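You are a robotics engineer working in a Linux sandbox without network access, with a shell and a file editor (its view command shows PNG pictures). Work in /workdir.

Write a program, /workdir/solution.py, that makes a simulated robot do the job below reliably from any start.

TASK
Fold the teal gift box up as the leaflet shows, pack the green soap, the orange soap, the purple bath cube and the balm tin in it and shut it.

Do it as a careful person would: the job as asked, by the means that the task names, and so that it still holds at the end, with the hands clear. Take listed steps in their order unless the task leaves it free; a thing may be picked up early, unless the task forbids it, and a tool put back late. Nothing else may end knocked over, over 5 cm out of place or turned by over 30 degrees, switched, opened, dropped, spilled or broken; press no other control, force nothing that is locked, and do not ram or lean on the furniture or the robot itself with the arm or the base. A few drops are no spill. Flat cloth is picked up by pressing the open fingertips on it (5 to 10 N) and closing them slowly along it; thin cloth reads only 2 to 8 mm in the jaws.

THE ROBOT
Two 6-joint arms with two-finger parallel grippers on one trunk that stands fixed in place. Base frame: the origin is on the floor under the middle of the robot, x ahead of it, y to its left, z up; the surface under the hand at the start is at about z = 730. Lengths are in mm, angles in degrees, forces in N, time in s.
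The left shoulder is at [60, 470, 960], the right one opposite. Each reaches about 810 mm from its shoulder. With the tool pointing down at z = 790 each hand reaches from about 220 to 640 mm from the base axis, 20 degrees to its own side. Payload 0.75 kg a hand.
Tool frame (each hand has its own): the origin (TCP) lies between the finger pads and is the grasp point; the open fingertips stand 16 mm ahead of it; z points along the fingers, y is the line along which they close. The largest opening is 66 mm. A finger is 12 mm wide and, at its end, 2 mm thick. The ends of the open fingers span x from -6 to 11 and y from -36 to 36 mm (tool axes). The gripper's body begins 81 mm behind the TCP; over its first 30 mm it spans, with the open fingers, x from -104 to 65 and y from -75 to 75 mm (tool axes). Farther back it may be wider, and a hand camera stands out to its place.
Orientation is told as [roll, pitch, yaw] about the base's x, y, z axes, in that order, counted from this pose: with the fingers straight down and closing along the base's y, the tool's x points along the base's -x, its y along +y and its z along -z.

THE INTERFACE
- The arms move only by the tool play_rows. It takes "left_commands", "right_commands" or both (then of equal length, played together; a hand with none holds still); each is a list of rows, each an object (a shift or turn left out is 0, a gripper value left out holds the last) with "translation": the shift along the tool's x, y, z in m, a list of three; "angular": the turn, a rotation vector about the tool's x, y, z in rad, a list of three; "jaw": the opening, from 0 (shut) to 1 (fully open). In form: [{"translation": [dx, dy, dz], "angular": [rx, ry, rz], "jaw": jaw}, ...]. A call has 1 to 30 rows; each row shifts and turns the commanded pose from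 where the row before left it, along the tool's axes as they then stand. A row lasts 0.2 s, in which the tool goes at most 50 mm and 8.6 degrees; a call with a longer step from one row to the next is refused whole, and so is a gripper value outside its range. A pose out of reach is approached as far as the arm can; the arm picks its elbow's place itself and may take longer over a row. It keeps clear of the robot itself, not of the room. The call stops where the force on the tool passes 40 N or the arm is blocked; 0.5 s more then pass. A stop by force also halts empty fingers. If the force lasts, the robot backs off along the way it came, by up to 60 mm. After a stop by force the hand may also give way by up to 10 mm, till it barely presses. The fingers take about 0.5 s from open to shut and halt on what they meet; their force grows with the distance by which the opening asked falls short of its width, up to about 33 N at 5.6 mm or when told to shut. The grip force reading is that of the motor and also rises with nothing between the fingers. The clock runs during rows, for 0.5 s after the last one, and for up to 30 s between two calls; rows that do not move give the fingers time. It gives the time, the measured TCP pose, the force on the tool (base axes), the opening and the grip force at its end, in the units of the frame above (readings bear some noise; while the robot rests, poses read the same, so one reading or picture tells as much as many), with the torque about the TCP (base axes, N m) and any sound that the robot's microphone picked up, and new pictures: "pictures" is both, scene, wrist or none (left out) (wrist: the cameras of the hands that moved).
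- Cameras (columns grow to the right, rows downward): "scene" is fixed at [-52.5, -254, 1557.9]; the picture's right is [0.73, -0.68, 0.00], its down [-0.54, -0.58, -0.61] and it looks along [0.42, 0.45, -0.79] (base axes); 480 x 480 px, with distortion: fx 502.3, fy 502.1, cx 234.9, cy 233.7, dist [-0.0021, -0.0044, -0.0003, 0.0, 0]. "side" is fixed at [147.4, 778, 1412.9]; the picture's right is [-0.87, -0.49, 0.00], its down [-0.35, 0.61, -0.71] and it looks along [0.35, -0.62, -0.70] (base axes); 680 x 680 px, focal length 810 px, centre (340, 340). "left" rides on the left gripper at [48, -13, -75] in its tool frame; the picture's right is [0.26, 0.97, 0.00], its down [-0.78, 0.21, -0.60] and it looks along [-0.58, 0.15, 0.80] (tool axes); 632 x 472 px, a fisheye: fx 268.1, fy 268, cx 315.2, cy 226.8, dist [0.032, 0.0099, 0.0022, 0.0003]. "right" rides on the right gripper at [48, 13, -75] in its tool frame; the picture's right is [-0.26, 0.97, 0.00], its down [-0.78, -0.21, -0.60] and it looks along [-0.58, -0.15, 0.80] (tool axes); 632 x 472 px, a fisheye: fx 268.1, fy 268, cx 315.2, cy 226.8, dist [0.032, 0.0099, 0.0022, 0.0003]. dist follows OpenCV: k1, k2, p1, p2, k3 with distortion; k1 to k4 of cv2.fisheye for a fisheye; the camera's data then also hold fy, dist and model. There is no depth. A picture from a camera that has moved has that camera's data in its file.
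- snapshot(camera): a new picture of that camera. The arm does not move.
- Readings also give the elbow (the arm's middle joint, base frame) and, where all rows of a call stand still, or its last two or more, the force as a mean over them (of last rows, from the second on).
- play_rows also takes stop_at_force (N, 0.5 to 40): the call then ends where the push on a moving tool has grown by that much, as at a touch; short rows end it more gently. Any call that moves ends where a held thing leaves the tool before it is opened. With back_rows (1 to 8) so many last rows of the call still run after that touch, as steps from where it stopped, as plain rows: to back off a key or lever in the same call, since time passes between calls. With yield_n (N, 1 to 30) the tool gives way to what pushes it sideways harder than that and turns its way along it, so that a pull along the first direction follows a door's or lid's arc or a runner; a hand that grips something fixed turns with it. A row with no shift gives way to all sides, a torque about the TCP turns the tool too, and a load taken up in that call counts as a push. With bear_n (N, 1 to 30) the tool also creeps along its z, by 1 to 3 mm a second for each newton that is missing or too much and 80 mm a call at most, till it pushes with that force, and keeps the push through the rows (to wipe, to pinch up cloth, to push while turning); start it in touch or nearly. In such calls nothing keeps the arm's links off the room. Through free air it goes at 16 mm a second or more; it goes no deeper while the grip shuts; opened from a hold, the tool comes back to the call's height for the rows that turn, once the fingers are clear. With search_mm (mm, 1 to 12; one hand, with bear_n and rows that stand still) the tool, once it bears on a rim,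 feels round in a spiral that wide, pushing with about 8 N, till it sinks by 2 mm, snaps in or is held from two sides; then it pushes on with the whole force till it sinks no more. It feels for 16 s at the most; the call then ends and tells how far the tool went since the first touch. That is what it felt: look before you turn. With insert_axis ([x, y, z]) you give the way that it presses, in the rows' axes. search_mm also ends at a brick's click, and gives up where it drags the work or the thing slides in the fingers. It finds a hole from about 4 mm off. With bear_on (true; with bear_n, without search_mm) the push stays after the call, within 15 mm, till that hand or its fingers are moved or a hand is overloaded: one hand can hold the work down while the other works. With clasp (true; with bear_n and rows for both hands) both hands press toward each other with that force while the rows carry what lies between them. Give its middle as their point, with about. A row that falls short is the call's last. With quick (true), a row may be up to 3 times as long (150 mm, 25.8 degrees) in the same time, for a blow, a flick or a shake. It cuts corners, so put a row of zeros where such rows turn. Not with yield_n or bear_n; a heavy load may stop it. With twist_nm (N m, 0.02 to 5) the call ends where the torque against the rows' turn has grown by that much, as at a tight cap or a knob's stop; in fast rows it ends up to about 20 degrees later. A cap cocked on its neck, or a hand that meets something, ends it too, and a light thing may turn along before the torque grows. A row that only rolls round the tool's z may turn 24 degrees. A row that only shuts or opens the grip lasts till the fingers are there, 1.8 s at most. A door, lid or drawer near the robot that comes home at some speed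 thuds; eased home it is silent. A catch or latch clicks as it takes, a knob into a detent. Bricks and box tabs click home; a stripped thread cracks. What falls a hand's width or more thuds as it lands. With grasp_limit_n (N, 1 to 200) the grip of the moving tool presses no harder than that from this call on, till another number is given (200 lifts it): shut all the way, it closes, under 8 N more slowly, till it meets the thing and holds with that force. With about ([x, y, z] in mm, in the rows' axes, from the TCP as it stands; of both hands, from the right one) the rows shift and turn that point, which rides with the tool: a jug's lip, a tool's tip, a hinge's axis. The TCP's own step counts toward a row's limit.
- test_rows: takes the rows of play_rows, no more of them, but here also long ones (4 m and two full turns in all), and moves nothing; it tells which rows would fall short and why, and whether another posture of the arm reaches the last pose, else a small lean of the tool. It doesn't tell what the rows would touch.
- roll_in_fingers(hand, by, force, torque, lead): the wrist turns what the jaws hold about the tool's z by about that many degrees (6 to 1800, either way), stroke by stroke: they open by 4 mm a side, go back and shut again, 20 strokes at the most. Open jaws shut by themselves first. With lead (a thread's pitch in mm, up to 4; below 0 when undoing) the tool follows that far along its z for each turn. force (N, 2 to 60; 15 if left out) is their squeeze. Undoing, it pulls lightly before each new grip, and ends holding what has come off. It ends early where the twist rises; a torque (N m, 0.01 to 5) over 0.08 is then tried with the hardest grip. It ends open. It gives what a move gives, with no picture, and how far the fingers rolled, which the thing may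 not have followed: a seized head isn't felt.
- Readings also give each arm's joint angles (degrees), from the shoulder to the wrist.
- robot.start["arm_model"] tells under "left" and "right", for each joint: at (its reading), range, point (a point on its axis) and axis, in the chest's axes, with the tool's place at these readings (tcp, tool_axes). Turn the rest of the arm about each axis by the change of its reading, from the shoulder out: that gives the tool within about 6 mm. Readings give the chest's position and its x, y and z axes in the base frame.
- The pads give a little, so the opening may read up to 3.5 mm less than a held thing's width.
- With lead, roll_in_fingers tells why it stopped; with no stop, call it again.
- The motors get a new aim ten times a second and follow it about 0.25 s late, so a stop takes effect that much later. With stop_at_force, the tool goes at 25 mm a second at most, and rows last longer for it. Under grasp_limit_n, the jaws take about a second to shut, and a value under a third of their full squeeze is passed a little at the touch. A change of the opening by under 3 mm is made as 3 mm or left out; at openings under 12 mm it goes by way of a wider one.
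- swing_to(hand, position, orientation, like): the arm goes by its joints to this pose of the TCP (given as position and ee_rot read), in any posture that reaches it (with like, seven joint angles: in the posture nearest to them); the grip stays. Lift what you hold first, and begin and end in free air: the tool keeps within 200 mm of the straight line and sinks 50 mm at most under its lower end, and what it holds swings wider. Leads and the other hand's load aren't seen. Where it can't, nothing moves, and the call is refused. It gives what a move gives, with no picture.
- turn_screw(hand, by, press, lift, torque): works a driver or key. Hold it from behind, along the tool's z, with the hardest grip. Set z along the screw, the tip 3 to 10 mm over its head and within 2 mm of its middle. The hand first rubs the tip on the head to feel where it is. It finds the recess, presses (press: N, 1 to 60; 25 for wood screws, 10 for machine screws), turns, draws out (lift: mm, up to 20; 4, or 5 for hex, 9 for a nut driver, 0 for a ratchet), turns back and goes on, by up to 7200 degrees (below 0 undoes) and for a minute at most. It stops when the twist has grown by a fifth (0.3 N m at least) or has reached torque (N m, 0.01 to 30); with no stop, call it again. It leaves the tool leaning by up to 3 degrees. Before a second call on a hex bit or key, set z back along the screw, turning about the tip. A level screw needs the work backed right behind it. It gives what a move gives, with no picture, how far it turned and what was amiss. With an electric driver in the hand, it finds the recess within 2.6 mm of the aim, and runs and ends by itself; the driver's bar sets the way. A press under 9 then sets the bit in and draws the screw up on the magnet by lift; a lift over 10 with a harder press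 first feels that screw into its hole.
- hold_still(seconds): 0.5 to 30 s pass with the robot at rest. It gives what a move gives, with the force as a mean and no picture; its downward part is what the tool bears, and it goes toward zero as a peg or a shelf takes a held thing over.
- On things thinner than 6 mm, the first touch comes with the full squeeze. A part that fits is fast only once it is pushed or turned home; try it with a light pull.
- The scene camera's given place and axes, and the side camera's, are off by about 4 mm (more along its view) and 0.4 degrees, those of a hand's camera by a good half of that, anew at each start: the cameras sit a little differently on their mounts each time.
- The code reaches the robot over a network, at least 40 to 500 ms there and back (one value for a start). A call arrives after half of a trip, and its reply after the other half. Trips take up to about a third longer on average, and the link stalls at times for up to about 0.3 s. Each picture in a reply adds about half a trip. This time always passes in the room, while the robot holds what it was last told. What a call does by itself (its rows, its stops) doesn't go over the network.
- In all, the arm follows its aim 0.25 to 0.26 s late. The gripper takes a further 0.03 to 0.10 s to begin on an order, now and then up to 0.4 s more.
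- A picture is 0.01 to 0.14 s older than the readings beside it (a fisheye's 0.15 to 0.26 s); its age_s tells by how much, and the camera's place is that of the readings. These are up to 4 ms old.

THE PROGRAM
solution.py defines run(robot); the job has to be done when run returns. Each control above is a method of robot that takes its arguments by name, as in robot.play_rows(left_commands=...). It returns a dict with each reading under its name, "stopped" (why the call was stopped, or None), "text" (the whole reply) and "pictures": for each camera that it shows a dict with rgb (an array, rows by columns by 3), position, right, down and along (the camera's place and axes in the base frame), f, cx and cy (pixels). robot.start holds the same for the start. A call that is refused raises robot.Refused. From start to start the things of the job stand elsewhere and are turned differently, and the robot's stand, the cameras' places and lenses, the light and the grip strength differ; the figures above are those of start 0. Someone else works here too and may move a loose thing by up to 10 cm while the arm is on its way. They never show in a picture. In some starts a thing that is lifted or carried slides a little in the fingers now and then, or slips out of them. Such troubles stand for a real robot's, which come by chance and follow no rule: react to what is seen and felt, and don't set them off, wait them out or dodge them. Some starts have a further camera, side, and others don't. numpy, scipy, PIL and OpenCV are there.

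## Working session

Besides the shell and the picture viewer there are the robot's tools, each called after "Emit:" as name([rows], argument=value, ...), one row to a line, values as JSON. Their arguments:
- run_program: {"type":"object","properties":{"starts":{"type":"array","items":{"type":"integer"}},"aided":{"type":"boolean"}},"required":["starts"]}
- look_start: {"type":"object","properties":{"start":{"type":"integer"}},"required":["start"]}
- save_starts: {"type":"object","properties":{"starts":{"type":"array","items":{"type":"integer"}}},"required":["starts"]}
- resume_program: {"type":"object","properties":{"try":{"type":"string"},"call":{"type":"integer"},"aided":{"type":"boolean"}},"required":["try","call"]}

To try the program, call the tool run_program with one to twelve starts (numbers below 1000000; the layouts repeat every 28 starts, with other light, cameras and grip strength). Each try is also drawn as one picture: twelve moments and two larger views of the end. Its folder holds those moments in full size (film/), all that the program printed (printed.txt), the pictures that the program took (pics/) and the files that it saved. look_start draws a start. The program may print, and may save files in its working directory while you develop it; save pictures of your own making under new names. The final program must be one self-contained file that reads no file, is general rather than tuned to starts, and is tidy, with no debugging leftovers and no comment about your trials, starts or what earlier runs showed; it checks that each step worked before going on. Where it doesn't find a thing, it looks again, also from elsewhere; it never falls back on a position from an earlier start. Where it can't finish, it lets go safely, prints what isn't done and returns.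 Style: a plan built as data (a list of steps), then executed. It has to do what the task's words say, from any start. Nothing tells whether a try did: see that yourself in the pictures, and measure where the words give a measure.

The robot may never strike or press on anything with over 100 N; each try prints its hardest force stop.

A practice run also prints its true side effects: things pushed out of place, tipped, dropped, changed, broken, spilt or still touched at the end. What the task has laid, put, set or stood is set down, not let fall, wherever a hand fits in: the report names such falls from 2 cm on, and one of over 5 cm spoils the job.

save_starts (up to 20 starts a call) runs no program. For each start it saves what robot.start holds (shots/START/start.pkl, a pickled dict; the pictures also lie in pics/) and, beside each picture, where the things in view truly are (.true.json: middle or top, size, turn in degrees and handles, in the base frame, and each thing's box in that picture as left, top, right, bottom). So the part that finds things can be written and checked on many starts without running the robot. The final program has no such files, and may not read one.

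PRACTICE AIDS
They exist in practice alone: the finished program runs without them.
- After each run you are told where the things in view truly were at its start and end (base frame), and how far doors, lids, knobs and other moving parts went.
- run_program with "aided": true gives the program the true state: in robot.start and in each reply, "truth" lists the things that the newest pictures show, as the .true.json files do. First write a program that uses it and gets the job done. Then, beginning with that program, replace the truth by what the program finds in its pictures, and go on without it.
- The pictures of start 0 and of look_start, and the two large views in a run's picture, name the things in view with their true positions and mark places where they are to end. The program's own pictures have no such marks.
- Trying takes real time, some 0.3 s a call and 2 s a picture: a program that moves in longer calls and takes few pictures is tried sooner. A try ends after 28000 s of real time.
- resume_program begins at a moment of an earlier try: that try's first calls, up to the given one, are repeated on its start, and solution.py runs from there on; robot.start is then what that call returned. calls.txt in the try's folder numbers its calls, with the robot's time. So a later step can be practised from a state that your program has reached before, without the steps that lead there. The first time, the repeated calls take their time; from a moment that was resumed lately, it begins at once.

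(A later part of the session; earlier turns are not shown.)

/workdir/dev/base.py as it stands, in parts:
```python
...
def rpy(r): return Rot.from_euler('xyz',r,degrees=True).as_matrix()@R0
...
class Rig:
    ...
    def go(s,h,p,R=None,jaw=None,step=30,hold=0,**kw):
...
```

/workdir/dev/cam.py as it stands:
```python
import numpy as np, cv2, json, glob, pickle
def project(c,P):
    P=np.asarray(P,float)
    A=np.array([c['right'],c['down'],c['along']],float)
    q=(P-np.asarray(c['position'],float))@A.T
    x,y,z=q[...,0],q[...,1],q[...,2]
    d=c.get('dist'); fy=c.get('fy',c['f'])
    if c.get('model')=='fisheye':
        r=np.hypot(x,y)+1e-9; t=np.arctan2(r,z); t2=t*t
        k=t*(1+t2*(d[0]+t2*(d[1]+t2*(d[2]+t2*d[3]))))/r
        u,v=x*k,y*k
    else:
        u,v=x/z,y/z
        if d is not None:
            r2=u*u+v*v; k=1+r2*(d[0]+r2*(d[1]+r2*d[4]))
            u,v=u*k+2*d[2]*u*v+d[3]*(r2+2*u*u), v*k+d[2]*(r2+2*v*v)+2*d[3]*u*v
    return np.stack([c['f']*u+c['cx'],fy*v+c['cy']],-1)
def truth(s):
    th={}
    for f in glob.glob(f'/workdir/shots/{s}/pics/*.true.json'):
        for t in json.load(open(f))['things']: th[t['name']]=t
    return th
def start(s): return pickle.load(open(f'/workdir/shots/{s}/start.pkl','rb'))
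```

View /tmp/m0.png

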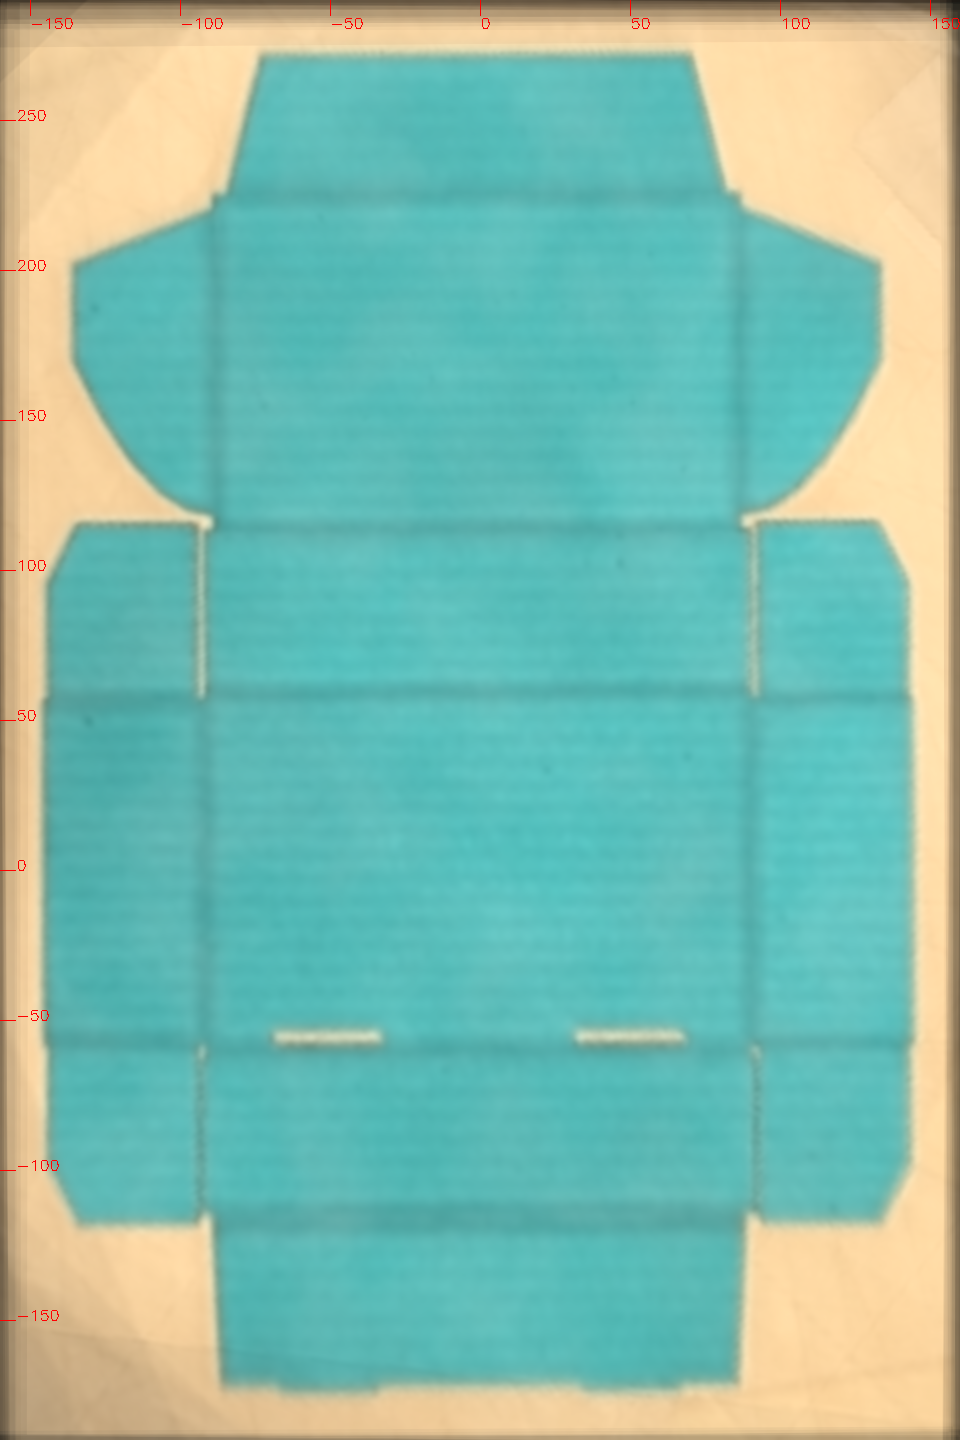

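```bash
cd /workdir; cat > /tmp/e2.py <<'E'
import os
def run(robot):
    g=Rig(robot); log=[]
    print(os.getcwd(), os.path.exists('/workdir/dev/base.py'))
    t=robot.test_rows(left_commands=[{'translation':[0,0,0.01]}]); print(t['text']); print({k:v for k,v in t.items() if k!='text'})
    try:
        t=robot.test_rows(left_commands=[{'translation':[-0.9,0,0.01]}]); print(t['text'])
    except robot.Refused as e: print('refused',e)
    # look at the left gripper with the right camera
    Rl=rpy([0,0,0])
    g.go('left',[400,120,900],Rl)
    g.go('right',[400,-20,880],rpy([0,0,90])@Rot.from_euler('y',50,degrees=True).as_matrix(),pictures='wrist')
    for yaw,jaw in((0,1),(45,1),(90,1),(90,0),(0,0)):
        g.go('left',[400,120,900],rpy([0,0,-yaw]),jaw=jaw,hold=3)
        robot.snapshot(camera='right')
    g.go('right',[380,-150,900],rpy([0,0,0]))
    rng=np.random.default_rng(0)
    import io,contextlib
    for h,c in(('left',[400,200,850]),('right',[380,-30,860])):
        if h=='right': g.go('left',[400,350,950],rpy([0,0,0]))
        for k in range(8):
            p=np.array(c)+rng.uniform(-1,1,3)*[70,90,40]; r=rng.uniform(-1,1,3)*[25,25,60]
            if h=='right': r[0]+=20
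            for j in range(7):
                with contextlib.redirect_stdout(io.StringIO()):
                    l=g.go(h,p,rpy(r),hold=(3 if j==0 else 0))
                log.append((h,g.cmd[h],{k:v for k,v in l.items() if k not in('pictures','truth','text')}))
                s=rng.choice([3,8,20])
                p=p+rng.normal(size=3)*s*0.6; r=r+rng.normal(size=3)*s*0.1
    pickle.dump(log,open('log.pkl','wb'))
E
cat dev/base.py /tmp/e2.py > solution.py
```

```text
(no output)
```

Emit:
run_program(starts=[0])

```text
start 0: the program ran to its end; ended at 144 s after 128 calls; force stops 0; side effects: none; picture: runs/004_start0/film.png
truly, at the start (base frame, mm): teal gift box middle [323.0, 251.0, 731.0], turned -116.0 degrees; green soap middle [340.0, -167.0, 747.0], turned 139.0 degrees; teal gift box inside top [324.0, 251.0, 732.0], turned -116.0 degrees; orange soap middle [339.0, -47.0, 747.0], turned 132.0 degrees; purple bath cube middle [279.0, -106.0, 747.0], turned 141.0 degrees; balm tin middle [399.0, -108.0, 747.0], turned 135.0 degrees; teal gift box back wall middle [401.0, 213.0, 731.0], turned to -0.0 degrees (shut 90.0, open 0.0); teal gift box right back ear middle [348.0, 108.0, 731.0], turned to 0.0 degrees (shut 90.0, open 0.0); teal gift box lid middle [475.0, 176.0, 731.0], turned to -0.0 degrees (shut 90.0, open 0.0); teal gift box right side middle [271.0, 146.0, 731.0], turned to -0.0 degrees (shut 90.0, open 0.0); teal gift box right lid wing middle [430.0, 78.0, 731.0], turned to 0.0 degrees (shut 90.0, open 0.0); bamboo soap board middle [339.0, -107.0, 734.0], turned 135.0 degrees; teal gift box left back ear middle [453.0, 318.0, 731.0], turned to 0.0 degrees (shut 90.0, open 0.0); teal gift box front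 wall middle [246.0, 290.0, 731.0], turned to -0.0 degrees (shut 90.0, open 0.0); teal gift box lid flap middle [546.0, 141.0, 731.0], turned to -0.0 degrees (shut 90.0, open 0.0); teal gift box left lid wing middle [526.0, 271.0, 731.0], turned to 0.0 degrees (shut 90.0, open 0.0)
truly, at the end (base frame, mm): teal gift box middle [323.0, 251.0, 731.0], turned -116.0 degrees; green soap middle [340.0, -167.0, 747.0], turned 139.0 degrees; teal gift box inside top [324.0, 251.0, 732.0], turned -116.0 degrees; orange soap middle [339.0, -47.0, 747.0], turned 132.0 degrees; purple bath cube middle [279.0, -106.0, 747.0], turned 141.0 degrees; balm tin middle [399.0, -108.0, 747.0], turned 135.0 degrees; teal gift box left front ear middle [298.0, 395.0, 731.0], turned to -0.0 degrees (shut 90.0, open 0.0); teal gift box front wall middle [246.0, 290.0, 731.0], turned to -0.0 degrees (shut 90.0, open 0.0); teal gift box left side middle [376.0, 357.0, 731.0], turned to -0.0 degrees (shut 90.0, open 0.0); teal gift box wall top middle [219.0, 303.0, 731.0], turned to -0.0 degrees (shut 90.0, open 0.0); teal gift box inner wall middle [193.0, 316.0, 731.0], turned to -0.0 degrees (shut 90.0, open 0.0); bamboo soap board middle [339.0, -107.0, 734.0], turned 135.0 degrees; teal gift box left back ear middle [453.0, 318.0, 731.0], turned to 0.0 degrees (shut 90.0, open 0.0); teal gift box back wall middle [401.0, 213.0, 731.0], turned to -0.0 degrees (shut 90.0, open 0.0); teal gift box right front ear middle [193.0, 184.0, 731.0], turned to -0.0 degrees (shut 90.0, open 0.0); teal gift box right side middle [271.0, 146.0, 731.0], turned to -0.0 degrees (shut 90.0, open 0.0)
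truly, parts that move: teal gift box back wall turns from 90 (shut) to 0 (open) degrees: -0 at the start, -0 to -0 on the way, -0 at the end; teal gift box right back ear turns from 90 (shut) to 0 (open) degrees: 0 at the start, 0 to 0 on the way, 0 at the end; teal gift box lid turns from 90 (shut) to 0 (open) degrees: -0 at the start, -0 to -0 on the way, -0 at the end; teal gift box right side turns from 90 (shut) to 0 (open) degrees: -0 at the start, -0 to -0 on the way, -0 at the end; teal gift box right lid wing turns from 90 (shut) to 0 (open) degrees: 0 at the start, 0 to 0 on the way, 0 at the end; teal gift box left back ear turns from 90 (shut) to 0 (open) degrees: 0 at the start, 0 to 0 on the way, 0 at the end; teal gift box front wall turns from 90 (shut) to 0 (open) degrees: -0 at the start, -0 to -0 on the way, -0 at the end; teal gift box lid flap turns from 90 (shut) to 0 (open) degrees: -0 at the start, -0 to -0 on the way, -0 at the end
/workdir/runs/004_start0 True
every row is in reach
{'stopped': None, 'every row is in reach': '', 'pictures': {}}
left hand would fall short: row 1 (row 1: the arm is stretched; short by 735.0 mm and 0.0 degrees; no clear posture reaches the last pose from here)
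left cmd [400. 120. 900.] [0. 0. 0.] got [-0.6  3.1  4. ] [0.  0.1 0.1] F [-8.5 10.  -0.9] w 66.0 None t 1.6
right cmd [400. -20. 880.] [ 0. 50. 90.] got [-39.6 -67.5  79.4] [-11.6  23.9  40. ] F [-11.  -15.8  -2.5] w 66.0 None t 4.1
left cmd [400. 120. 900.] [0. 0. 0.] got [0.3 1.2 2.9] [-0.1  0.   0.1] F [-6.6  6.6  1.4] w 66.0 None t 5.6
left cmd [400. 120. 900.] [  0.   0. -45.] got [5.3 5.4 3. ] [  0.   -0.2 -42. ] F [-1.9  7.3  0. ] w 66.0 None t 8.4
left cmd [400. 120. 900.] [  0.   0. -90.] got [25.5 24.4  2.8] [  0.8  -0.3 -58.4] F [ 3.6 -3.   0.7] w 66.0 stopped in row 6 (left hand): the arm was blocked (hand on the other arm); the commanded pose is now the measured one t 10.3
left cmd [400. 120. 900.] [  0.   0. -90.] got [24.7 24.6  2.4] [  0.8  -0.1 -57.7] F [ 7.2 -5.3  1.4] w 0.0 None t 12.4
left cmd [400. 120. 900.] [0. 0. 0.] got [24.1 24.3  2.6] [-0.1 -0.7 32.3] F [-1.   0.9 -2. ] w 0.0 None t 16.4
right cmd [ 380. -150.  900.] [0. 0. 0.] got [-121.5  -16.6   17.2] [ 24.5  -9.9 -43.4] F [ 4.3  8.9 -1.8] w 66.0 None t 20.3
left cmd [400. 350. 950.] [0. 0. 0.] got [-98.1 -16.3   0. ] [-0.4 -0.6 32.3] F [ 8.  -5.2  0.4] w 0.0 None t 82.2
```

```bash
ls /workdir/runs/*
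```

```text
/workdir/runs/003_start0:
calls.txt
film
film.png
pics
printed.txt
solution.py

/workdir/runs/004_start0:
calls.txt
film
film.png
log.pkl
pics
printed.txt
solution.py
```

```bash
cd /workdir; ls runs/004_start0/pics | grep png; python3 -c "
import cv2,numpy as np,glob
fs=sorted(glob.glob('runs/004_start0/pics/*_right.png'))[1:7]
ims=[cv2.imread(f)[::-1,::-1] for f in fs]
cv2.imwrite('/tmp/m0.png',np.vstack([np.hstack(ims[:3]),np.hstack(ims[3:])]))
import pickle
log=pickle.load(open('runs/004_start0/log.pkl','rb'))
ks=set()
for h,c,l in log: ks|=set(l)
print(ks)
print([(i,l['stopped']) for i,(h,c,l) in enumerate(log) if l['stopped']])
"
```

```text
000_left.png
000_right.png
000_scene.png
000_side.png
004_right.png
007_right.png
009_right.png
011_right.png
014_right.png
016_right.png
{"left joints allow a turn about the tool's z of", 'chest axes', 'right_grip_force', 'chest position', 'right hand out of reach, approached as far as the arm can', 'right_joint angles', 'right_width', 'right_mean force', 'right_ee_rot', 'stopped', 'stops so far', 'left_ee_rot', 'time', 'left_elbow', 'left_width', 'left_contact_force', 'left_torque', 'left_joint angles', 'left_mean force', 'right_torque', 'right_elbow', 'left_grip_force', 'right_contact_force', 'right_position', 'left_position', "right joints allow a turn about the tool's z of"}
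[]
```

View /tmp/m0.png

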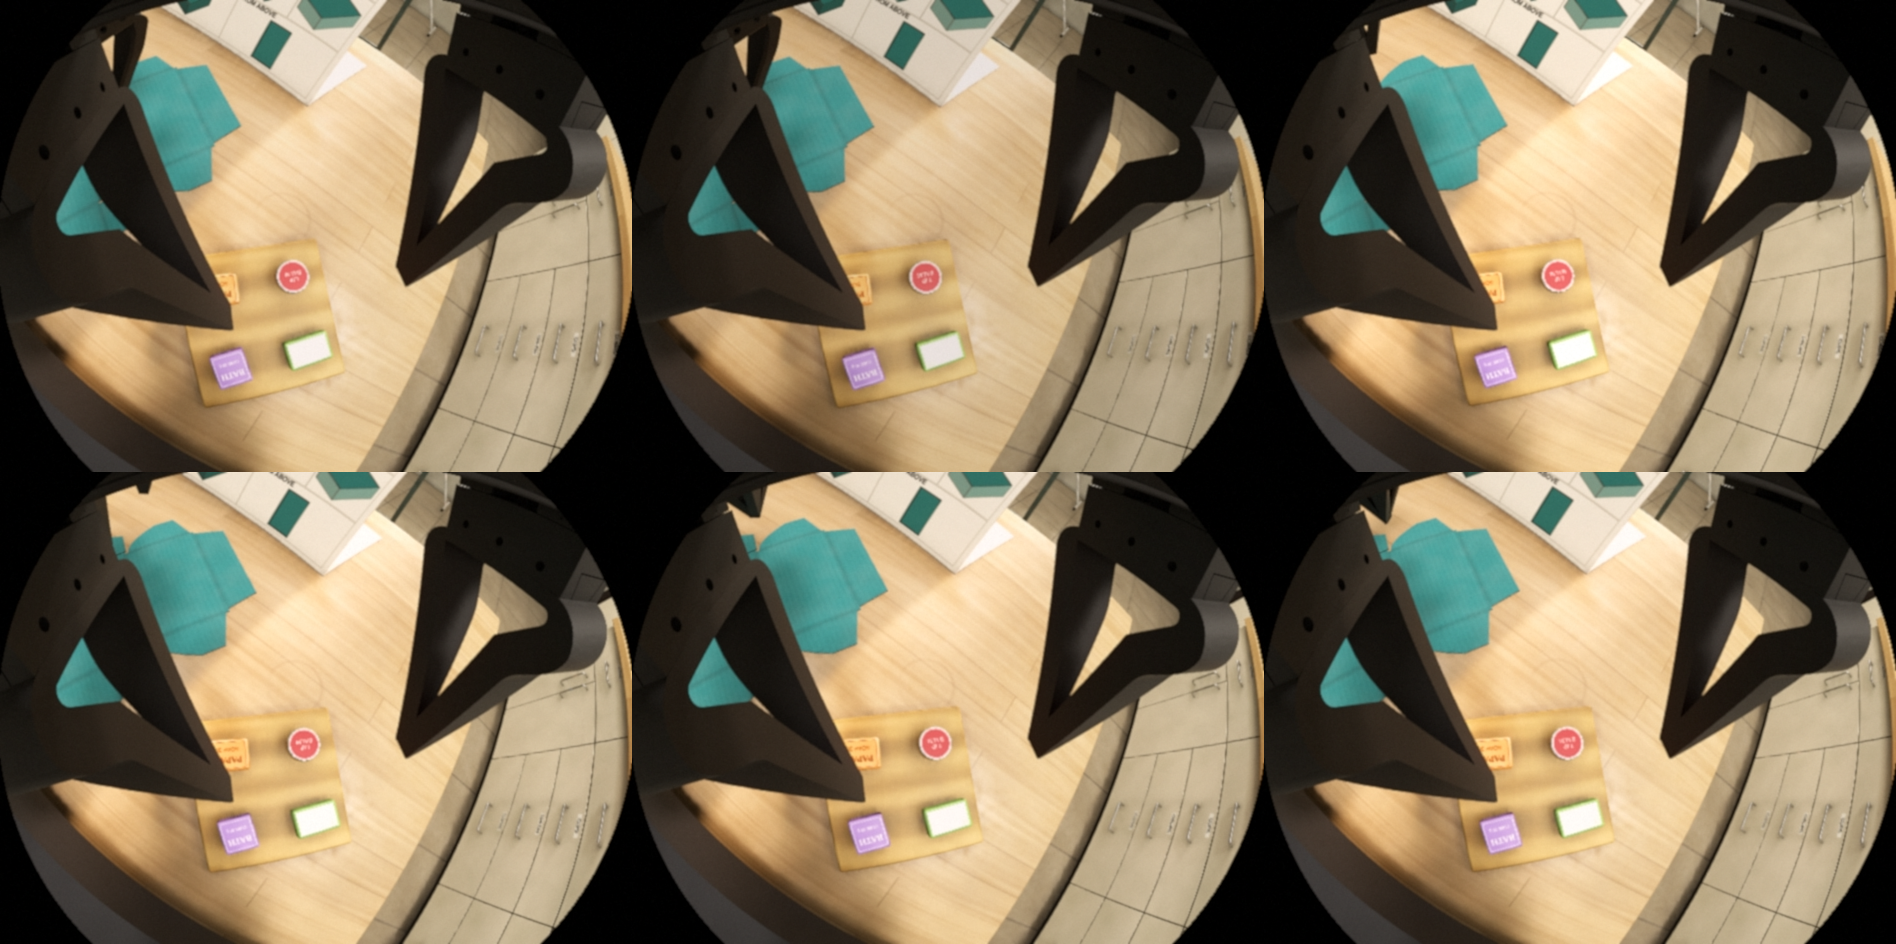

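```bash
cd /workdir; cat > dev/kin.py <<'E'
import numpy as np
from scipy.spatial.transform import Rotation as Rot
def rotm(v):
    t=np.linalg.norm(v)
    if t<1e-12: return np.eye(3)
    x,y,z=np.asarray(v)/t; K=np.array([[0,-z,y],[z,0,-x],[-y,x,0]])
    return np.eye(3)+np.sin(t)*K+(1-np.cos(t))*K@K
def rotv(R): return Rot.from_matrix(R).as_rotvec()
J6=[0,1,3,4,5,6]
class Chain:
    def __init__(s,m,chest):
        s.at=np.radians(np.array(m['at'])[J6]); s.pt=np.array(m['point'])[J6]+chest; s.ax=np.array(m['axis'])[J6]
        s.ax/=np.linalg.norm(s.ax,axis=1)[:,None]
        s.tcp=np.array(m['tcp'])+chest; U,_,V=np.linalg.svd(np.array(m['tool_axes']).T); s.R=U@V
        s.rng=np.radians(np.array(m['range'])[J6])
    def fk(s,q):
        R=np.eye(3); t=np.zeros(3); pts=[]; axs=[]
        for i in range(6):
            pts.append(R@s.pt[i]+t); axs.append(R@s.ax[i])
            Ri=rotm(s.ax[i]*(q[i]-s.at[i]))
            t=R@(s.pt[i]-Ri@s.pt[i])+t; R=R@Ri
        p=R@s.tcp+t; pts=np.array(pts); axs=np.array(axs)
        return p,R@s.R,np.vstack([np.cross(axs,p-pts).T,axs.T]),pts
    def ik(s,p,R,q):
        q=np.array(q,float)
        W=np.array([1,1,1,200,200,200.])
        for i in range(40):
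            p1,R1,J,_=s.fk(q); e=np.r_[p-p1,rotv(R@R1.T)]*W
            if np.linalg.norm(e)<0.01: break
            J=J*W[:,None]; d=np.linalg.solve(J.T@J+20*np.eye(6),J.T@e)
            q+=d*min(1,0.4/np.abs(d).max())
        return q,np.linalg.norm(e)
E
cat > dev/base.py <<'E'
import sys; sys.path.insert(0,'/workdir/dev')
import numpy as np, cv2, time, pickle
from kin import *
np.set_printoptions(precision=1,suppress=True,linewidth=200)
R0=np.diag([-1.,1.,-1.])
def rpy(r): return Rot.from_euler('xyz',r,degrees=True).as_matrix()@R0
def torpy(R): return Rot.from_matrix(R@R0).as_euler('xyz',degrees=True)
HANDS=('left','right')
class Rig:
    def __init__(s,robot):
        s.r=robot; s.last=robot.start; s.log=[]; s.quiet=False
        s.cmd={h:s.meas(h) for h in HANDS}
    def meas(s,h): return np.array(s.last[h+'_position'],float),rpy(s.last[h+'_ee_rot'])
    def rows(s,h,p,R,n,jaw):
        p0,Ra=s.cmd[h]; out=[]
        rv=Rot.from_matrix(Ra.T@R).as_rotvec()/n; Rc=Ra.copy(); d=(p-p0)/n
        for i in range(n):
            row={'translation':list(Rc.T@d/1000),'angular':list(rv)}
            if jaw is not None: row['jaw']=jaw
            out.append(row); Rc=Rc@Rot.from_rotvec(rv).as_matrix()
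        return out
    def go(s,h,p,R=None,jaw=None,step=30,hold=0,**kw):
        p=np.array(p,float); p0,Ra=s.cmd[h]
        if R is None: R=Ra
        n=max(1,int(np.ceil(np.linalg.norm(p-p0)/step)),int(np.ceil(np.degrees(Rot.from_matrix(Ra.T@R).magnitude())/7)))
        rows=s.rows(h,p,R,n,jaw)+[{}]*hold
        for i in range(0,len(rows),30):
            k=dict(kw)
            if i+30<len(rows): k.pop('pictures',None)
            s.last=s.r.play_rows(**{h+'_commands':rows[i:i+30]},**k)
        s.cmd[h]=(p,R)
        l=s.last
        odd={k:v for k,v in l.items() if 'reach' in k or 'short' in k}
        if not s.quiet or odd or l['stopped']: print(h,'cmd',p,torpy(R),'got',np.array(l[h+'_position'])-p,np.array(l[h+'_ee_rot']),'F',np.array(l[h+'_contact_force']),'w',l[h+'_width'],l['stopped'] or '',odd or '','t',l['time'])
        s.log.append((h,s.cmd[h],{k:v for k,v in l.items() if k not in('pictures','text')}))
        if l['stopped'] or odd: s.cmd[h]=s.meas(h)
        return l
E
cat > solution.py <<'E'
import sys; sys.path.insert(0,'/workdir/dev')
from base import *
def run(robot):
    g=Rig(robot)
    g.go('left',[420,190,900],rpy([0,0,0]))
    g.go('right',[420,-60,960],rpy([0,0,0]))
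    g.go('right',[420,-10,930],rpy([0,0,90])@Rot.from_euler('y',25,degrees=True).as_matrix(),pictures='wrist')
    for yaw,jaw in((0,1),(45,1),(90,1),(90,0),(0,0)):
        g.go('left',[420,190,900],rpy([0,0,yaw]),jaw=jaw,hold=3)
        robot.snapshot(camera='right'); robot.snapshot(camera='side')
    g.go('right',[380,-250,950],rpy([0,0,0]))
    rng=np.random.default_rng(0); g.quiet=True; g.log=[]
    for h,c in(('left',[400,200,850]),('right',[380,-30,860])):
        if h=='right': g.go('left',[400,380,950],rpy([0,0,0]))
        for k in range(7):
            p=np.array(c)+rng.uniform(-1,1,3)*[70,90,40]; r=rng.uniform(-1,1,3)*[25,25,60]
            if h=='right': r[0]+=20
            for j in range(7):
                l=g.go(h,p,rpy(r),hold=(3 if j==0 else 0))
                s=rng.choice([3,8,20])
                p=p+rng.normal(size=3)*s*0.6; r=r+rng.normal(size=3)*s*0.1
    pickle.dump((g.log,robot.start['arm_model']),open('log.pkl','wb'))
E
```

```text
(no output)
```

Emit:
run_program(starts=[24], aided=true)

```text
start 24: the program ran to its end; ended at 143 s after 118 calls; force stops 0; side effects: none; picture: runs/005_start24/film.png
truly, at the start (base frame, mm): teal gift box middle [494.0, 263.0, 731.0], turned -8.0 degrees; green soap middle [410.0, -122.0, 747.0], turned 88.0 degrees; teal gift box inside top [494.0, 264.0, 732.0], turned -8.0 degrees; orange soap middle [502.0, -45.0, 747.0], turned 81.0 degrees; purple bath cube middle [419.0, -36.0, 747.0], turned 90.0 degrees; balm tin middle [493.0, -130.0, 747.0], turned 84.0 degrees; teal gift box left front ear middle [366.0, 193.0, 731.0], turned to -0.0 degrees (shut 90.0, open 0.0); bamboo soap board middle [456.0, -83.0, 734.0], turned 84.0 degrees; teal gift box left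 side middle [377.0, 279.0, 731.0], turned to -0.0 degrees (shut 90.0, open 0.0); teal gift box front wall middle [483.0, 177.0, 731.0], turned to -0.0 degrees (shut 90.0, open 0.0); teal gift box wall top middle [479.0, 148.0, 731.0], turned to 0.0 degrees (shut 90.0, open 0.0); teal gift box inner wall middle [475.0, 119.0, 731.0], turned to 0.0 degrees (shut 90.0, open 0.0); teal gift box left back ear middle [389.0, 364.0, 731.0], turned to 0.0 degrees (shut 90.0, open 0.0); teal gift box back wall middle [506.0, 349.0, 731.0], turned to -0.0 degrees (shut 90.0, open 0.0); teal gift box right front ear middle [599.0, 161.0, 731.0], turned to -0.0 degrees (shut 90.0, open 0.0); teal gift box right side middle [611.0, 247.0, 731.0], turned to -0.0 degrees (shut 90.0, open 0.0)
truly, at the end (base frame, mm): teal gift box middle [494.0, 263.0, 731.0], turned -8.0 degrees; green soap middle [410.0, -122.0, 747.0], turned 88.0 degrees; teal gift box inside top [494.0, 264.0, 732.0], turned -8.0 degrees; orange soap middle [502.0, -45.0, 747.0], turned 81.0 degrees; purple bath cube middle [419.0, -36.0, 747.0], turned 90.0 degrees; balm tin middle [493.0, -130.0, 747.0], turned 84.0 degrees; teal gift box inner wall middle [475.0, 119.0, 731.0], turned to 0.0 degrees (shut 90.0, open 0.0); teal gift box wall top middle [479.0, 148.0, 731.0], turned to 0.0 degrees (shut 90.0, open 0.0); teal gift box left front ear middle [366.0, 193.0, 731.0], turned to -0.0 degrees (shut 90.0, open 0.0); teal gift box front wall middle [483.0, 177.0, 731.0], turned to -0.0 degrees (shut 90.0, open 0.0); teal gift box left back ear middle [389.0, 364.0, 731.0], turned to 0.0 degrees (shut 90.0, open 0.0); teal gift box left lid wing middle [411.0, 449.0, 731.0], turned to 0.0 degrees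 (shut 90.0, open 0.0); bamboo soap board middle [456.0, -83.0, 734.0], turned 84.0 degrees; teal gift box left side middle [377.0, 279.0, 731.0], turned to -0.0 degrees (shut 90.0, open 0.0); teal gift box back wall middle [506.0, 349.0, 731.0], turned to -0.0 degrees (shut 90.0, open 0.0); teal gift box lid middle [517.0, 431.0, 731.0], turned to -0.0 degrees (shut 90.0, open 0.0)
truly, parts that move: teal gift box left front ear turns from 90 (shut) to 0 (open) degrees: -0 at the start, -0 to -0 on the way, -0 at the end; teal gift box left side turns from 90 (shut) to 0 (open) degrees: -0 at the start, -0 to -0 on the way, -0 at the end; teal gift box front wall turns from 90 (shut) to 0 (open) degrees: -0 at the start, -0 to -0 on the way, -0 at the end; teal gift box wall top turns from 90 (shut) to 0 (open) degrees: 0 at the start, 0 to 0 on the way, 0 at the end; teal gift box inner wall turns from 90 (shut) to 0 (open) degrees: 0 at the start, 0 to 0 on the way, 0 at the end; teal gift box left back ear turns from 90 (shut) to 0 (open) degrees: 0 at the start, 0 to 0 on the way, 0 at the end; teal gift box back wall turns from 90 (shut) to 0 (open) degrees: -0 at the start, -0 to -0 on the way, -0 at the end; teal gift box right front ear turns from 90 (shut) to 0 (open) degrees: -0 at the start, -0 to -0 on the way, -0 at the end
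left cmd [420. 190. 900.] [0. 0. 0.] got [ 0.1 -1.1  7.3] [-0.4 -0.5 -0.1] F [ 2.9 -3.3  3.8] w 65.9   t 1.6
right cmd [420. -60. 960.] [0. 0. 0.] got [ 0.4 -2.3  3.9] [ 0.3 -0.2 -0.1] F [-13.2 -15.9  -5.4] w 65.9   t 3.1
right cmd [420. -10. 930.] [-0. 25. 90.] got [ -0.4 -40.4  14.1] [-4.1  6.  18.2] F [ 3.9  3.8 -0.3] w 65.9  {'right hand out of reach, approached as far as the arm can': 'row 4 (row 4: the arm is stretched; short by 5.0 mm and 7.0 degrees)'} t 4.7
left cmd [420. 190. 900.] [0. 0. 0.] got [ 0.1 -0.2  5.6] [-0.3 -0.5 -0.1] F [ 2.1 -0.7  2.5] w 65.9   t 6.3
left cmd [420. 190. 900.] [ 0.  0. 45.] got [-0.2  0.1  4. ] [-0.3 -0.1 44.8] F [-2.1  2.1  0.9] w 65.9   t 9.9
left cmd [420. 190. 900.] [ 0.  0. 90.] got [ 0.2 -0.3  3.7] [-0.3  0.2 89.9] F [-1.9  1.1  2.6] w 65.9   t 13.3
left cmd [420. 190. 900.] [ 0.  0. 90.] got [ 0.2 -0.4  3.5] [-0.3  0.2 89.9] F [-2.4  1.3  1.4] w 0.0   t 15.9
left cmd [420. 190. 900.] [0. 0. 0.] got [ 0.1 -0.9  3.1] [-0.5 -0.2  0.2] F [-2.6  2.2  0.9] w 0.0   t 20.5
right cmd [ 380. -250.  950.] [0. 0. 0.] got [ 1.7  1.  -0.7] [ 0.5 -0.1  0.7] F [9.4 6.8 1. ] w 65.9   t 23.5
```

```bash
cd /workdir; cat > /tmp/an.py <<'E'
import sys; sys.path.insert(0,'/workdir/dev')
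from base import *
import matplotlib
log,am=pickle.load(open('runs/005_start24/log.pkl','rb'))
for H in HANDS:
    ch=Chain(am[H],np.array([0,0,960.])); prev=None; D=[]
    for h,(p,R),l in log:
        if h!=H: continue
        qm=np.radians(np.array(l[h+'_joint angles'])[J6])
        pf,Rf,J,_=ch.fk(qm)
        qm2,e=ch.ik(np.array(l[h+'_position']),rpy(l[h+'_ee_rot']),qm)
        qc,e2=ch.ik(p,R,qm)
        if prev is not None:
            D.append(np.r_[np.degrees(qc-prev),np.degrees(qm2-qc),pf-l[h+'_position'],np.degrees(qm)])
        prev=qc
    D=np.array(D); np.save(f'/tmp/{H}.npy',D)
    print(H,'fk err',D[:,12:15].mean(0),D[:,12:15].std(0))
E
python3 /tmp/an.py 2>&1 | tail -5; python3 -c "import matplotlib; print(matplotlib.__version__)"; pip list 2>/dev/null | head -40
```

```text
Traceback (most recent call last):
  File "/tmp/an.py", line 3, in <module>
    import matplotlib
ModuleNotFoundError: No module named 'matplotlib'Traceback (most recent call last):
  File "<string>", line 1, in <module>
    import matplotlib; print(matplotlib.__version__)
    ^^^^^^^^^^^^^^^^^
ModuleNotFoundError: No module named 'matplotlib'
```

```bash
cd /workdir; sed -i '/matplotlib/d' /tmp/an.py; cat >> /tmp/an.py <<'E'
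    np.set_printoptions(precision=2)
    for j in range(6):
        o=np.argsort(D[:,j]); 
        print('joint',j,' '.join(f'{a:.1f}:{b:.2f}' for a,b in D[o][:,[j,6+j]][::2]))
E
python3 /tmp/an.py; which gcc g++ cc; python3 -c "import numba" ; python3 -c "import mujoco"
```

```text
left fk err [-0.1 -0.  -0.1] [0.2 0.3 0.3]
joint 0 -31.3:0.23 -11.7:0.30 -2.1:0.28 -1.8:0.54 -1.0:0.16 -0.4:0.07 -0.4:0.12 -0.3:0.17 -0.3:0.24 -0.2:0.20 -0.1:-0.23 -0.0:0.20 -0.0:0.29 0.1:-0.28 0.2:-0.19 0.3:0.11 0.4:-0.34 0.5:-0.21 0.6:-0.10 0.8:-0.21 1.1:-0.30 1.7:-0.17 3.2:-0.17 6.8:-0.19 15.9:-0.21
joint 1 -42.1:1.12 -10.3:1.41 -3.6:1.20 -1.9:1.31 -1.2:1.03 -1.0:1.39 -0.9:0.66 -0.8:0.19 -0.6:-0.14 -0.5:1.83 0.0:1.14 0.0:0.91 0.1:0.80 0.2:1.67 0.2:-0.97 0.2:-0.34 0.2:1.22 0.4:-0.36 0.6:0.51 0.8:-0.08 1.7:-0.81 1.9:-0.28 3.5:-0.63 5.0:-0.70 29.3:-0.53
joint 2 -47.9:0.18 -18.4:0.46 -2.5:0.59 -2.2:0.55 -2.0:0.70 -1.5:0.89 -1.3:0.42 -0.8:0.62 -0.7:0.33 -0.3:-0.17 -0.3:0.20 -0.1:0.33 0.0:-0.47 0.3:-0.15 0.7:-0.62 0.8:-0.36 1.0:-0.76 1.4:-0.42 2.9:-0.55 3.2:-0.47 3.7:-0.84 4.2:-0.89 5.4:-0.66 10.1:-0.55 34.6:-0.55
joint 3 -39.8:-0.03 -7.4:0.38 -5.5:0.55 -4.5:-0.13 -3.8:0.34 -2.4:-0.02 -1.8:0.41 -1.7:0.35 -1.5:0.06 -1.3:0.01 -0.7:0.62 -0.4:0.38 -0.3:-0.09 -0.1:-0.91 0.0:-0.09 0.1:-0.08 0.2:-0.26 0.4:-0.33 0.7:-0.23 1.0:0.17 1.8:-1.18 2.2:0.01 4.9:-0.26 16.7:0.17 27.9:-0.21
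joint 4 -24.7:0.37 -6.9:0.92 -4.4:1.06 -3.7:0.44 -3.5:0.76 -1.8:0.80 -1.6:0.18 -1.0:0.56 -0.9:0.34 -0.6:0.73 -0.5:0.46 -0.1:0.25 0.2:0.10 0.4:0.06 0.5:-0.14 0.5:-0.04 0.7:-0.66 1.0:-0.04 1.2:-0.20 1.7:-0.07 2.3:-0.23 2.9:-0.15 7.8:0.33 14.8:-0.14 43.9:-0.07
joint 5 -46.5:0.52 -31.7:0.17 -5.2:0.42 -3.6:-0.07 -3.2:1.38 -1.8:0.63 -1.2:0.16 -1.0:0.31 -0.6:0.46 -0.5:0.36 -0.4:0.23 -0.2:-0.11 0.0:-0.12 0.1:-0.32 0.2:-0.34 0.5:-0.17 0.6:-0.14 0.8:-0.12 1.8:-0.48 2.1:-0.75 3.3:-0.16 3.6:-0.53 3.7:-0.64 4.9:-0.30 79.7:-0.26
right fk err [-0.03  0.01 -0.02] [0.29 0.19 0.33]
joint 0 -20.9:0.10 -5.8:0.12 -1.3:0.11 -0.9:0.10 -0.7:0.13 -0.5:0.11 -0.4:0.13 -0.3:0.29 -0.2:0.12 -0.2:0.23 -0.1:0.15 -0.0:0.07 -0.0:-0.01 0.0:0.04 0.0:-0.18 0.1:-0.25 0.1:-0.03 0.2:0.22 0.3:0.15 0.3:-0.18 0.6:-0.12 0.6:-0.23 2.0:0.05 19.5:-0.11
joint 1 -21.6:0.64 -3.8:0.52 -2.1:0.48 -1.5:-0.48 -0.9:0.71 -0.7:0.52 -0.5:-0.00 -0.3:0.33 -0.2:0.21 -0.1:-1.56 -0.1:0.75 -0.1:-0.63 0.0:-2.02 0.0:0.12 0.1:0.20 0.2:-1.90 0.3:-0.04 0.5:0.02 0.8:-1.76 0.9:-0.44 1.0:-1.61 1.8:-1.70 3.3:-1.92 8.5:-2.49
joint 2 -31.5:0.36 -9.9:2.44 -6.2:1.15 -3.9:1.95 -1.9:0.14 -1.6:1.33 -0.9:1.29 -0.6:0.31 -0.5:0.81 -0.2:0.81 -0.0:-0.37 0.1:0.70 0.1:1.78 0.3:0.79 0.5:-0.05 0.9:0.02 1.2:-1.03 1.4:-0.69 1.6:-0.04 1.8:0.40 2.0:0.20 3.6:1.76 4.7:0.22 7.5:-0.54
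joint 3 -37.3:-0.77 -19.2:-0.66 -8.5:0.57 -1.4:0.09 -0.7:0.23 -0.4:-0.20 -0.3:0.52 -0.2:-0.63 -0.2:0.57 -0.1:-0.70 -0.0:-0.63 0.0:-0.22 0.2:-0.54 0.2:-0.72 0.3:0.22 0.3:-0.64 0.4:-0.58 0.4:-0.45 0.5:-0.12 0.7:0.04 1.1:-0.32 1.2:-0.95 1.8:-0.47 3.3:-1.58
joint 4 -18.1:0.34 -9.8:-1.14 -5.8:-0.11 -3.2:-0.54 -3.0:-0.57 -1.8:0.41 -1.4:-1.38 -1.2:0.29 -0.8:-0.57 -0.6:-0.61 -0.5:0.53 -0.4:-0.86 -0.3:-0.60 -0.2:-0.59 -0.1:-0.65 -0.0:-0.26 0.2:-0.93 0.3:0.00 0.4:-0.34 0.6:0.15 0.8:-0.72 1.2:-1.10 8.2:-1.45 19.4:-1.78
joint 5 -92.0:-0.35 -4.2:-0.32 -2.5:0.69 -1.8:0.05 -1.4:-0.27 -1.2:0.78 -1.0:-0.01 -0.9:0.05 -0.7:-1.05 -0.6:-0.42 -0.5:-0.32 -0.4:-0.14 -0.2:-0.90 -0.2:-0.41 -0.0:-0.23 0.2:0.10 0.3:-0.96 0.5:0.12 0.5:-1.27 1.2:-0.77 1.5:-0.07 2.3:-1.25 7.7:-1.45 62.3:-0.10which: no gcc in (/usr/local/sbin:/usr/local/bin:/usr/sbin:/usr/bin:/sbin:/bin)
which: no g++ in (/usr/local/sbin:/usr/local/bin:/usr/sbin:/usr/bin:/sbin:/bin)
which: no cc in (/usr/local/sbin:/usr/local/bin:/usr/sbin:/usr/bin:/sbin:/bin)
Traceback (most recent call last):
  File "<string>", line 1, in <module>
    import numba
ModuleNotFoundError: No module named 'numba'
```

```bash
cd /workdir; cat > /tmp/v.py <<'E'
import sys; sys.path.insert(0,'/workdir/dev')
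from cam import *; from base import *
fs=sorted(glob.glob('runs/005_start24/pics/*_side.png'))[1:]
out=[]
for f,yaw in zip(fs,(0,45,90,90,0)):
    c=json.load(open(f[:-4]+'.json')); im=cv2.imread(f)
    p=np.array([420,190,904.]); R=rpy([0,0,yaw])
    u=project(c,p+[0,0,80]).astype(int); K=2
    im=cv2.copyMakeBorder(im,200,200,200,200,0); x0,y0=u[0]-150,u[1]-170
    sub=cv2.resize(im[y0+200:y0+520,x0+200:x0+500],None,fx=K,fy=K,interpolation=cv2.INTER_CUBIC)
    sub=(255*(sub/255.)**0.55).astype(np.uint8)
    def pt(v): return tuple(((project(c,p+R@np.array(v,float))-[x0,y0])*K).astype(int))
    for a,b in(([0,0,16],[0,0,-200]),([-104,0,-81],[65,0,-81]),([0,-75,-81],[0,75,-81]),([0,-33,16],[0,33,16])): cv2.line(sub,pt(a),pt(b),(0,0,255),1)
    out.append(sub)
cv2.imwrite('/tmp/m0.png',np.hstack([out[0],out[2],out[3]]))
E
python3 /tmp/v.py
```

```text
(no output)
```

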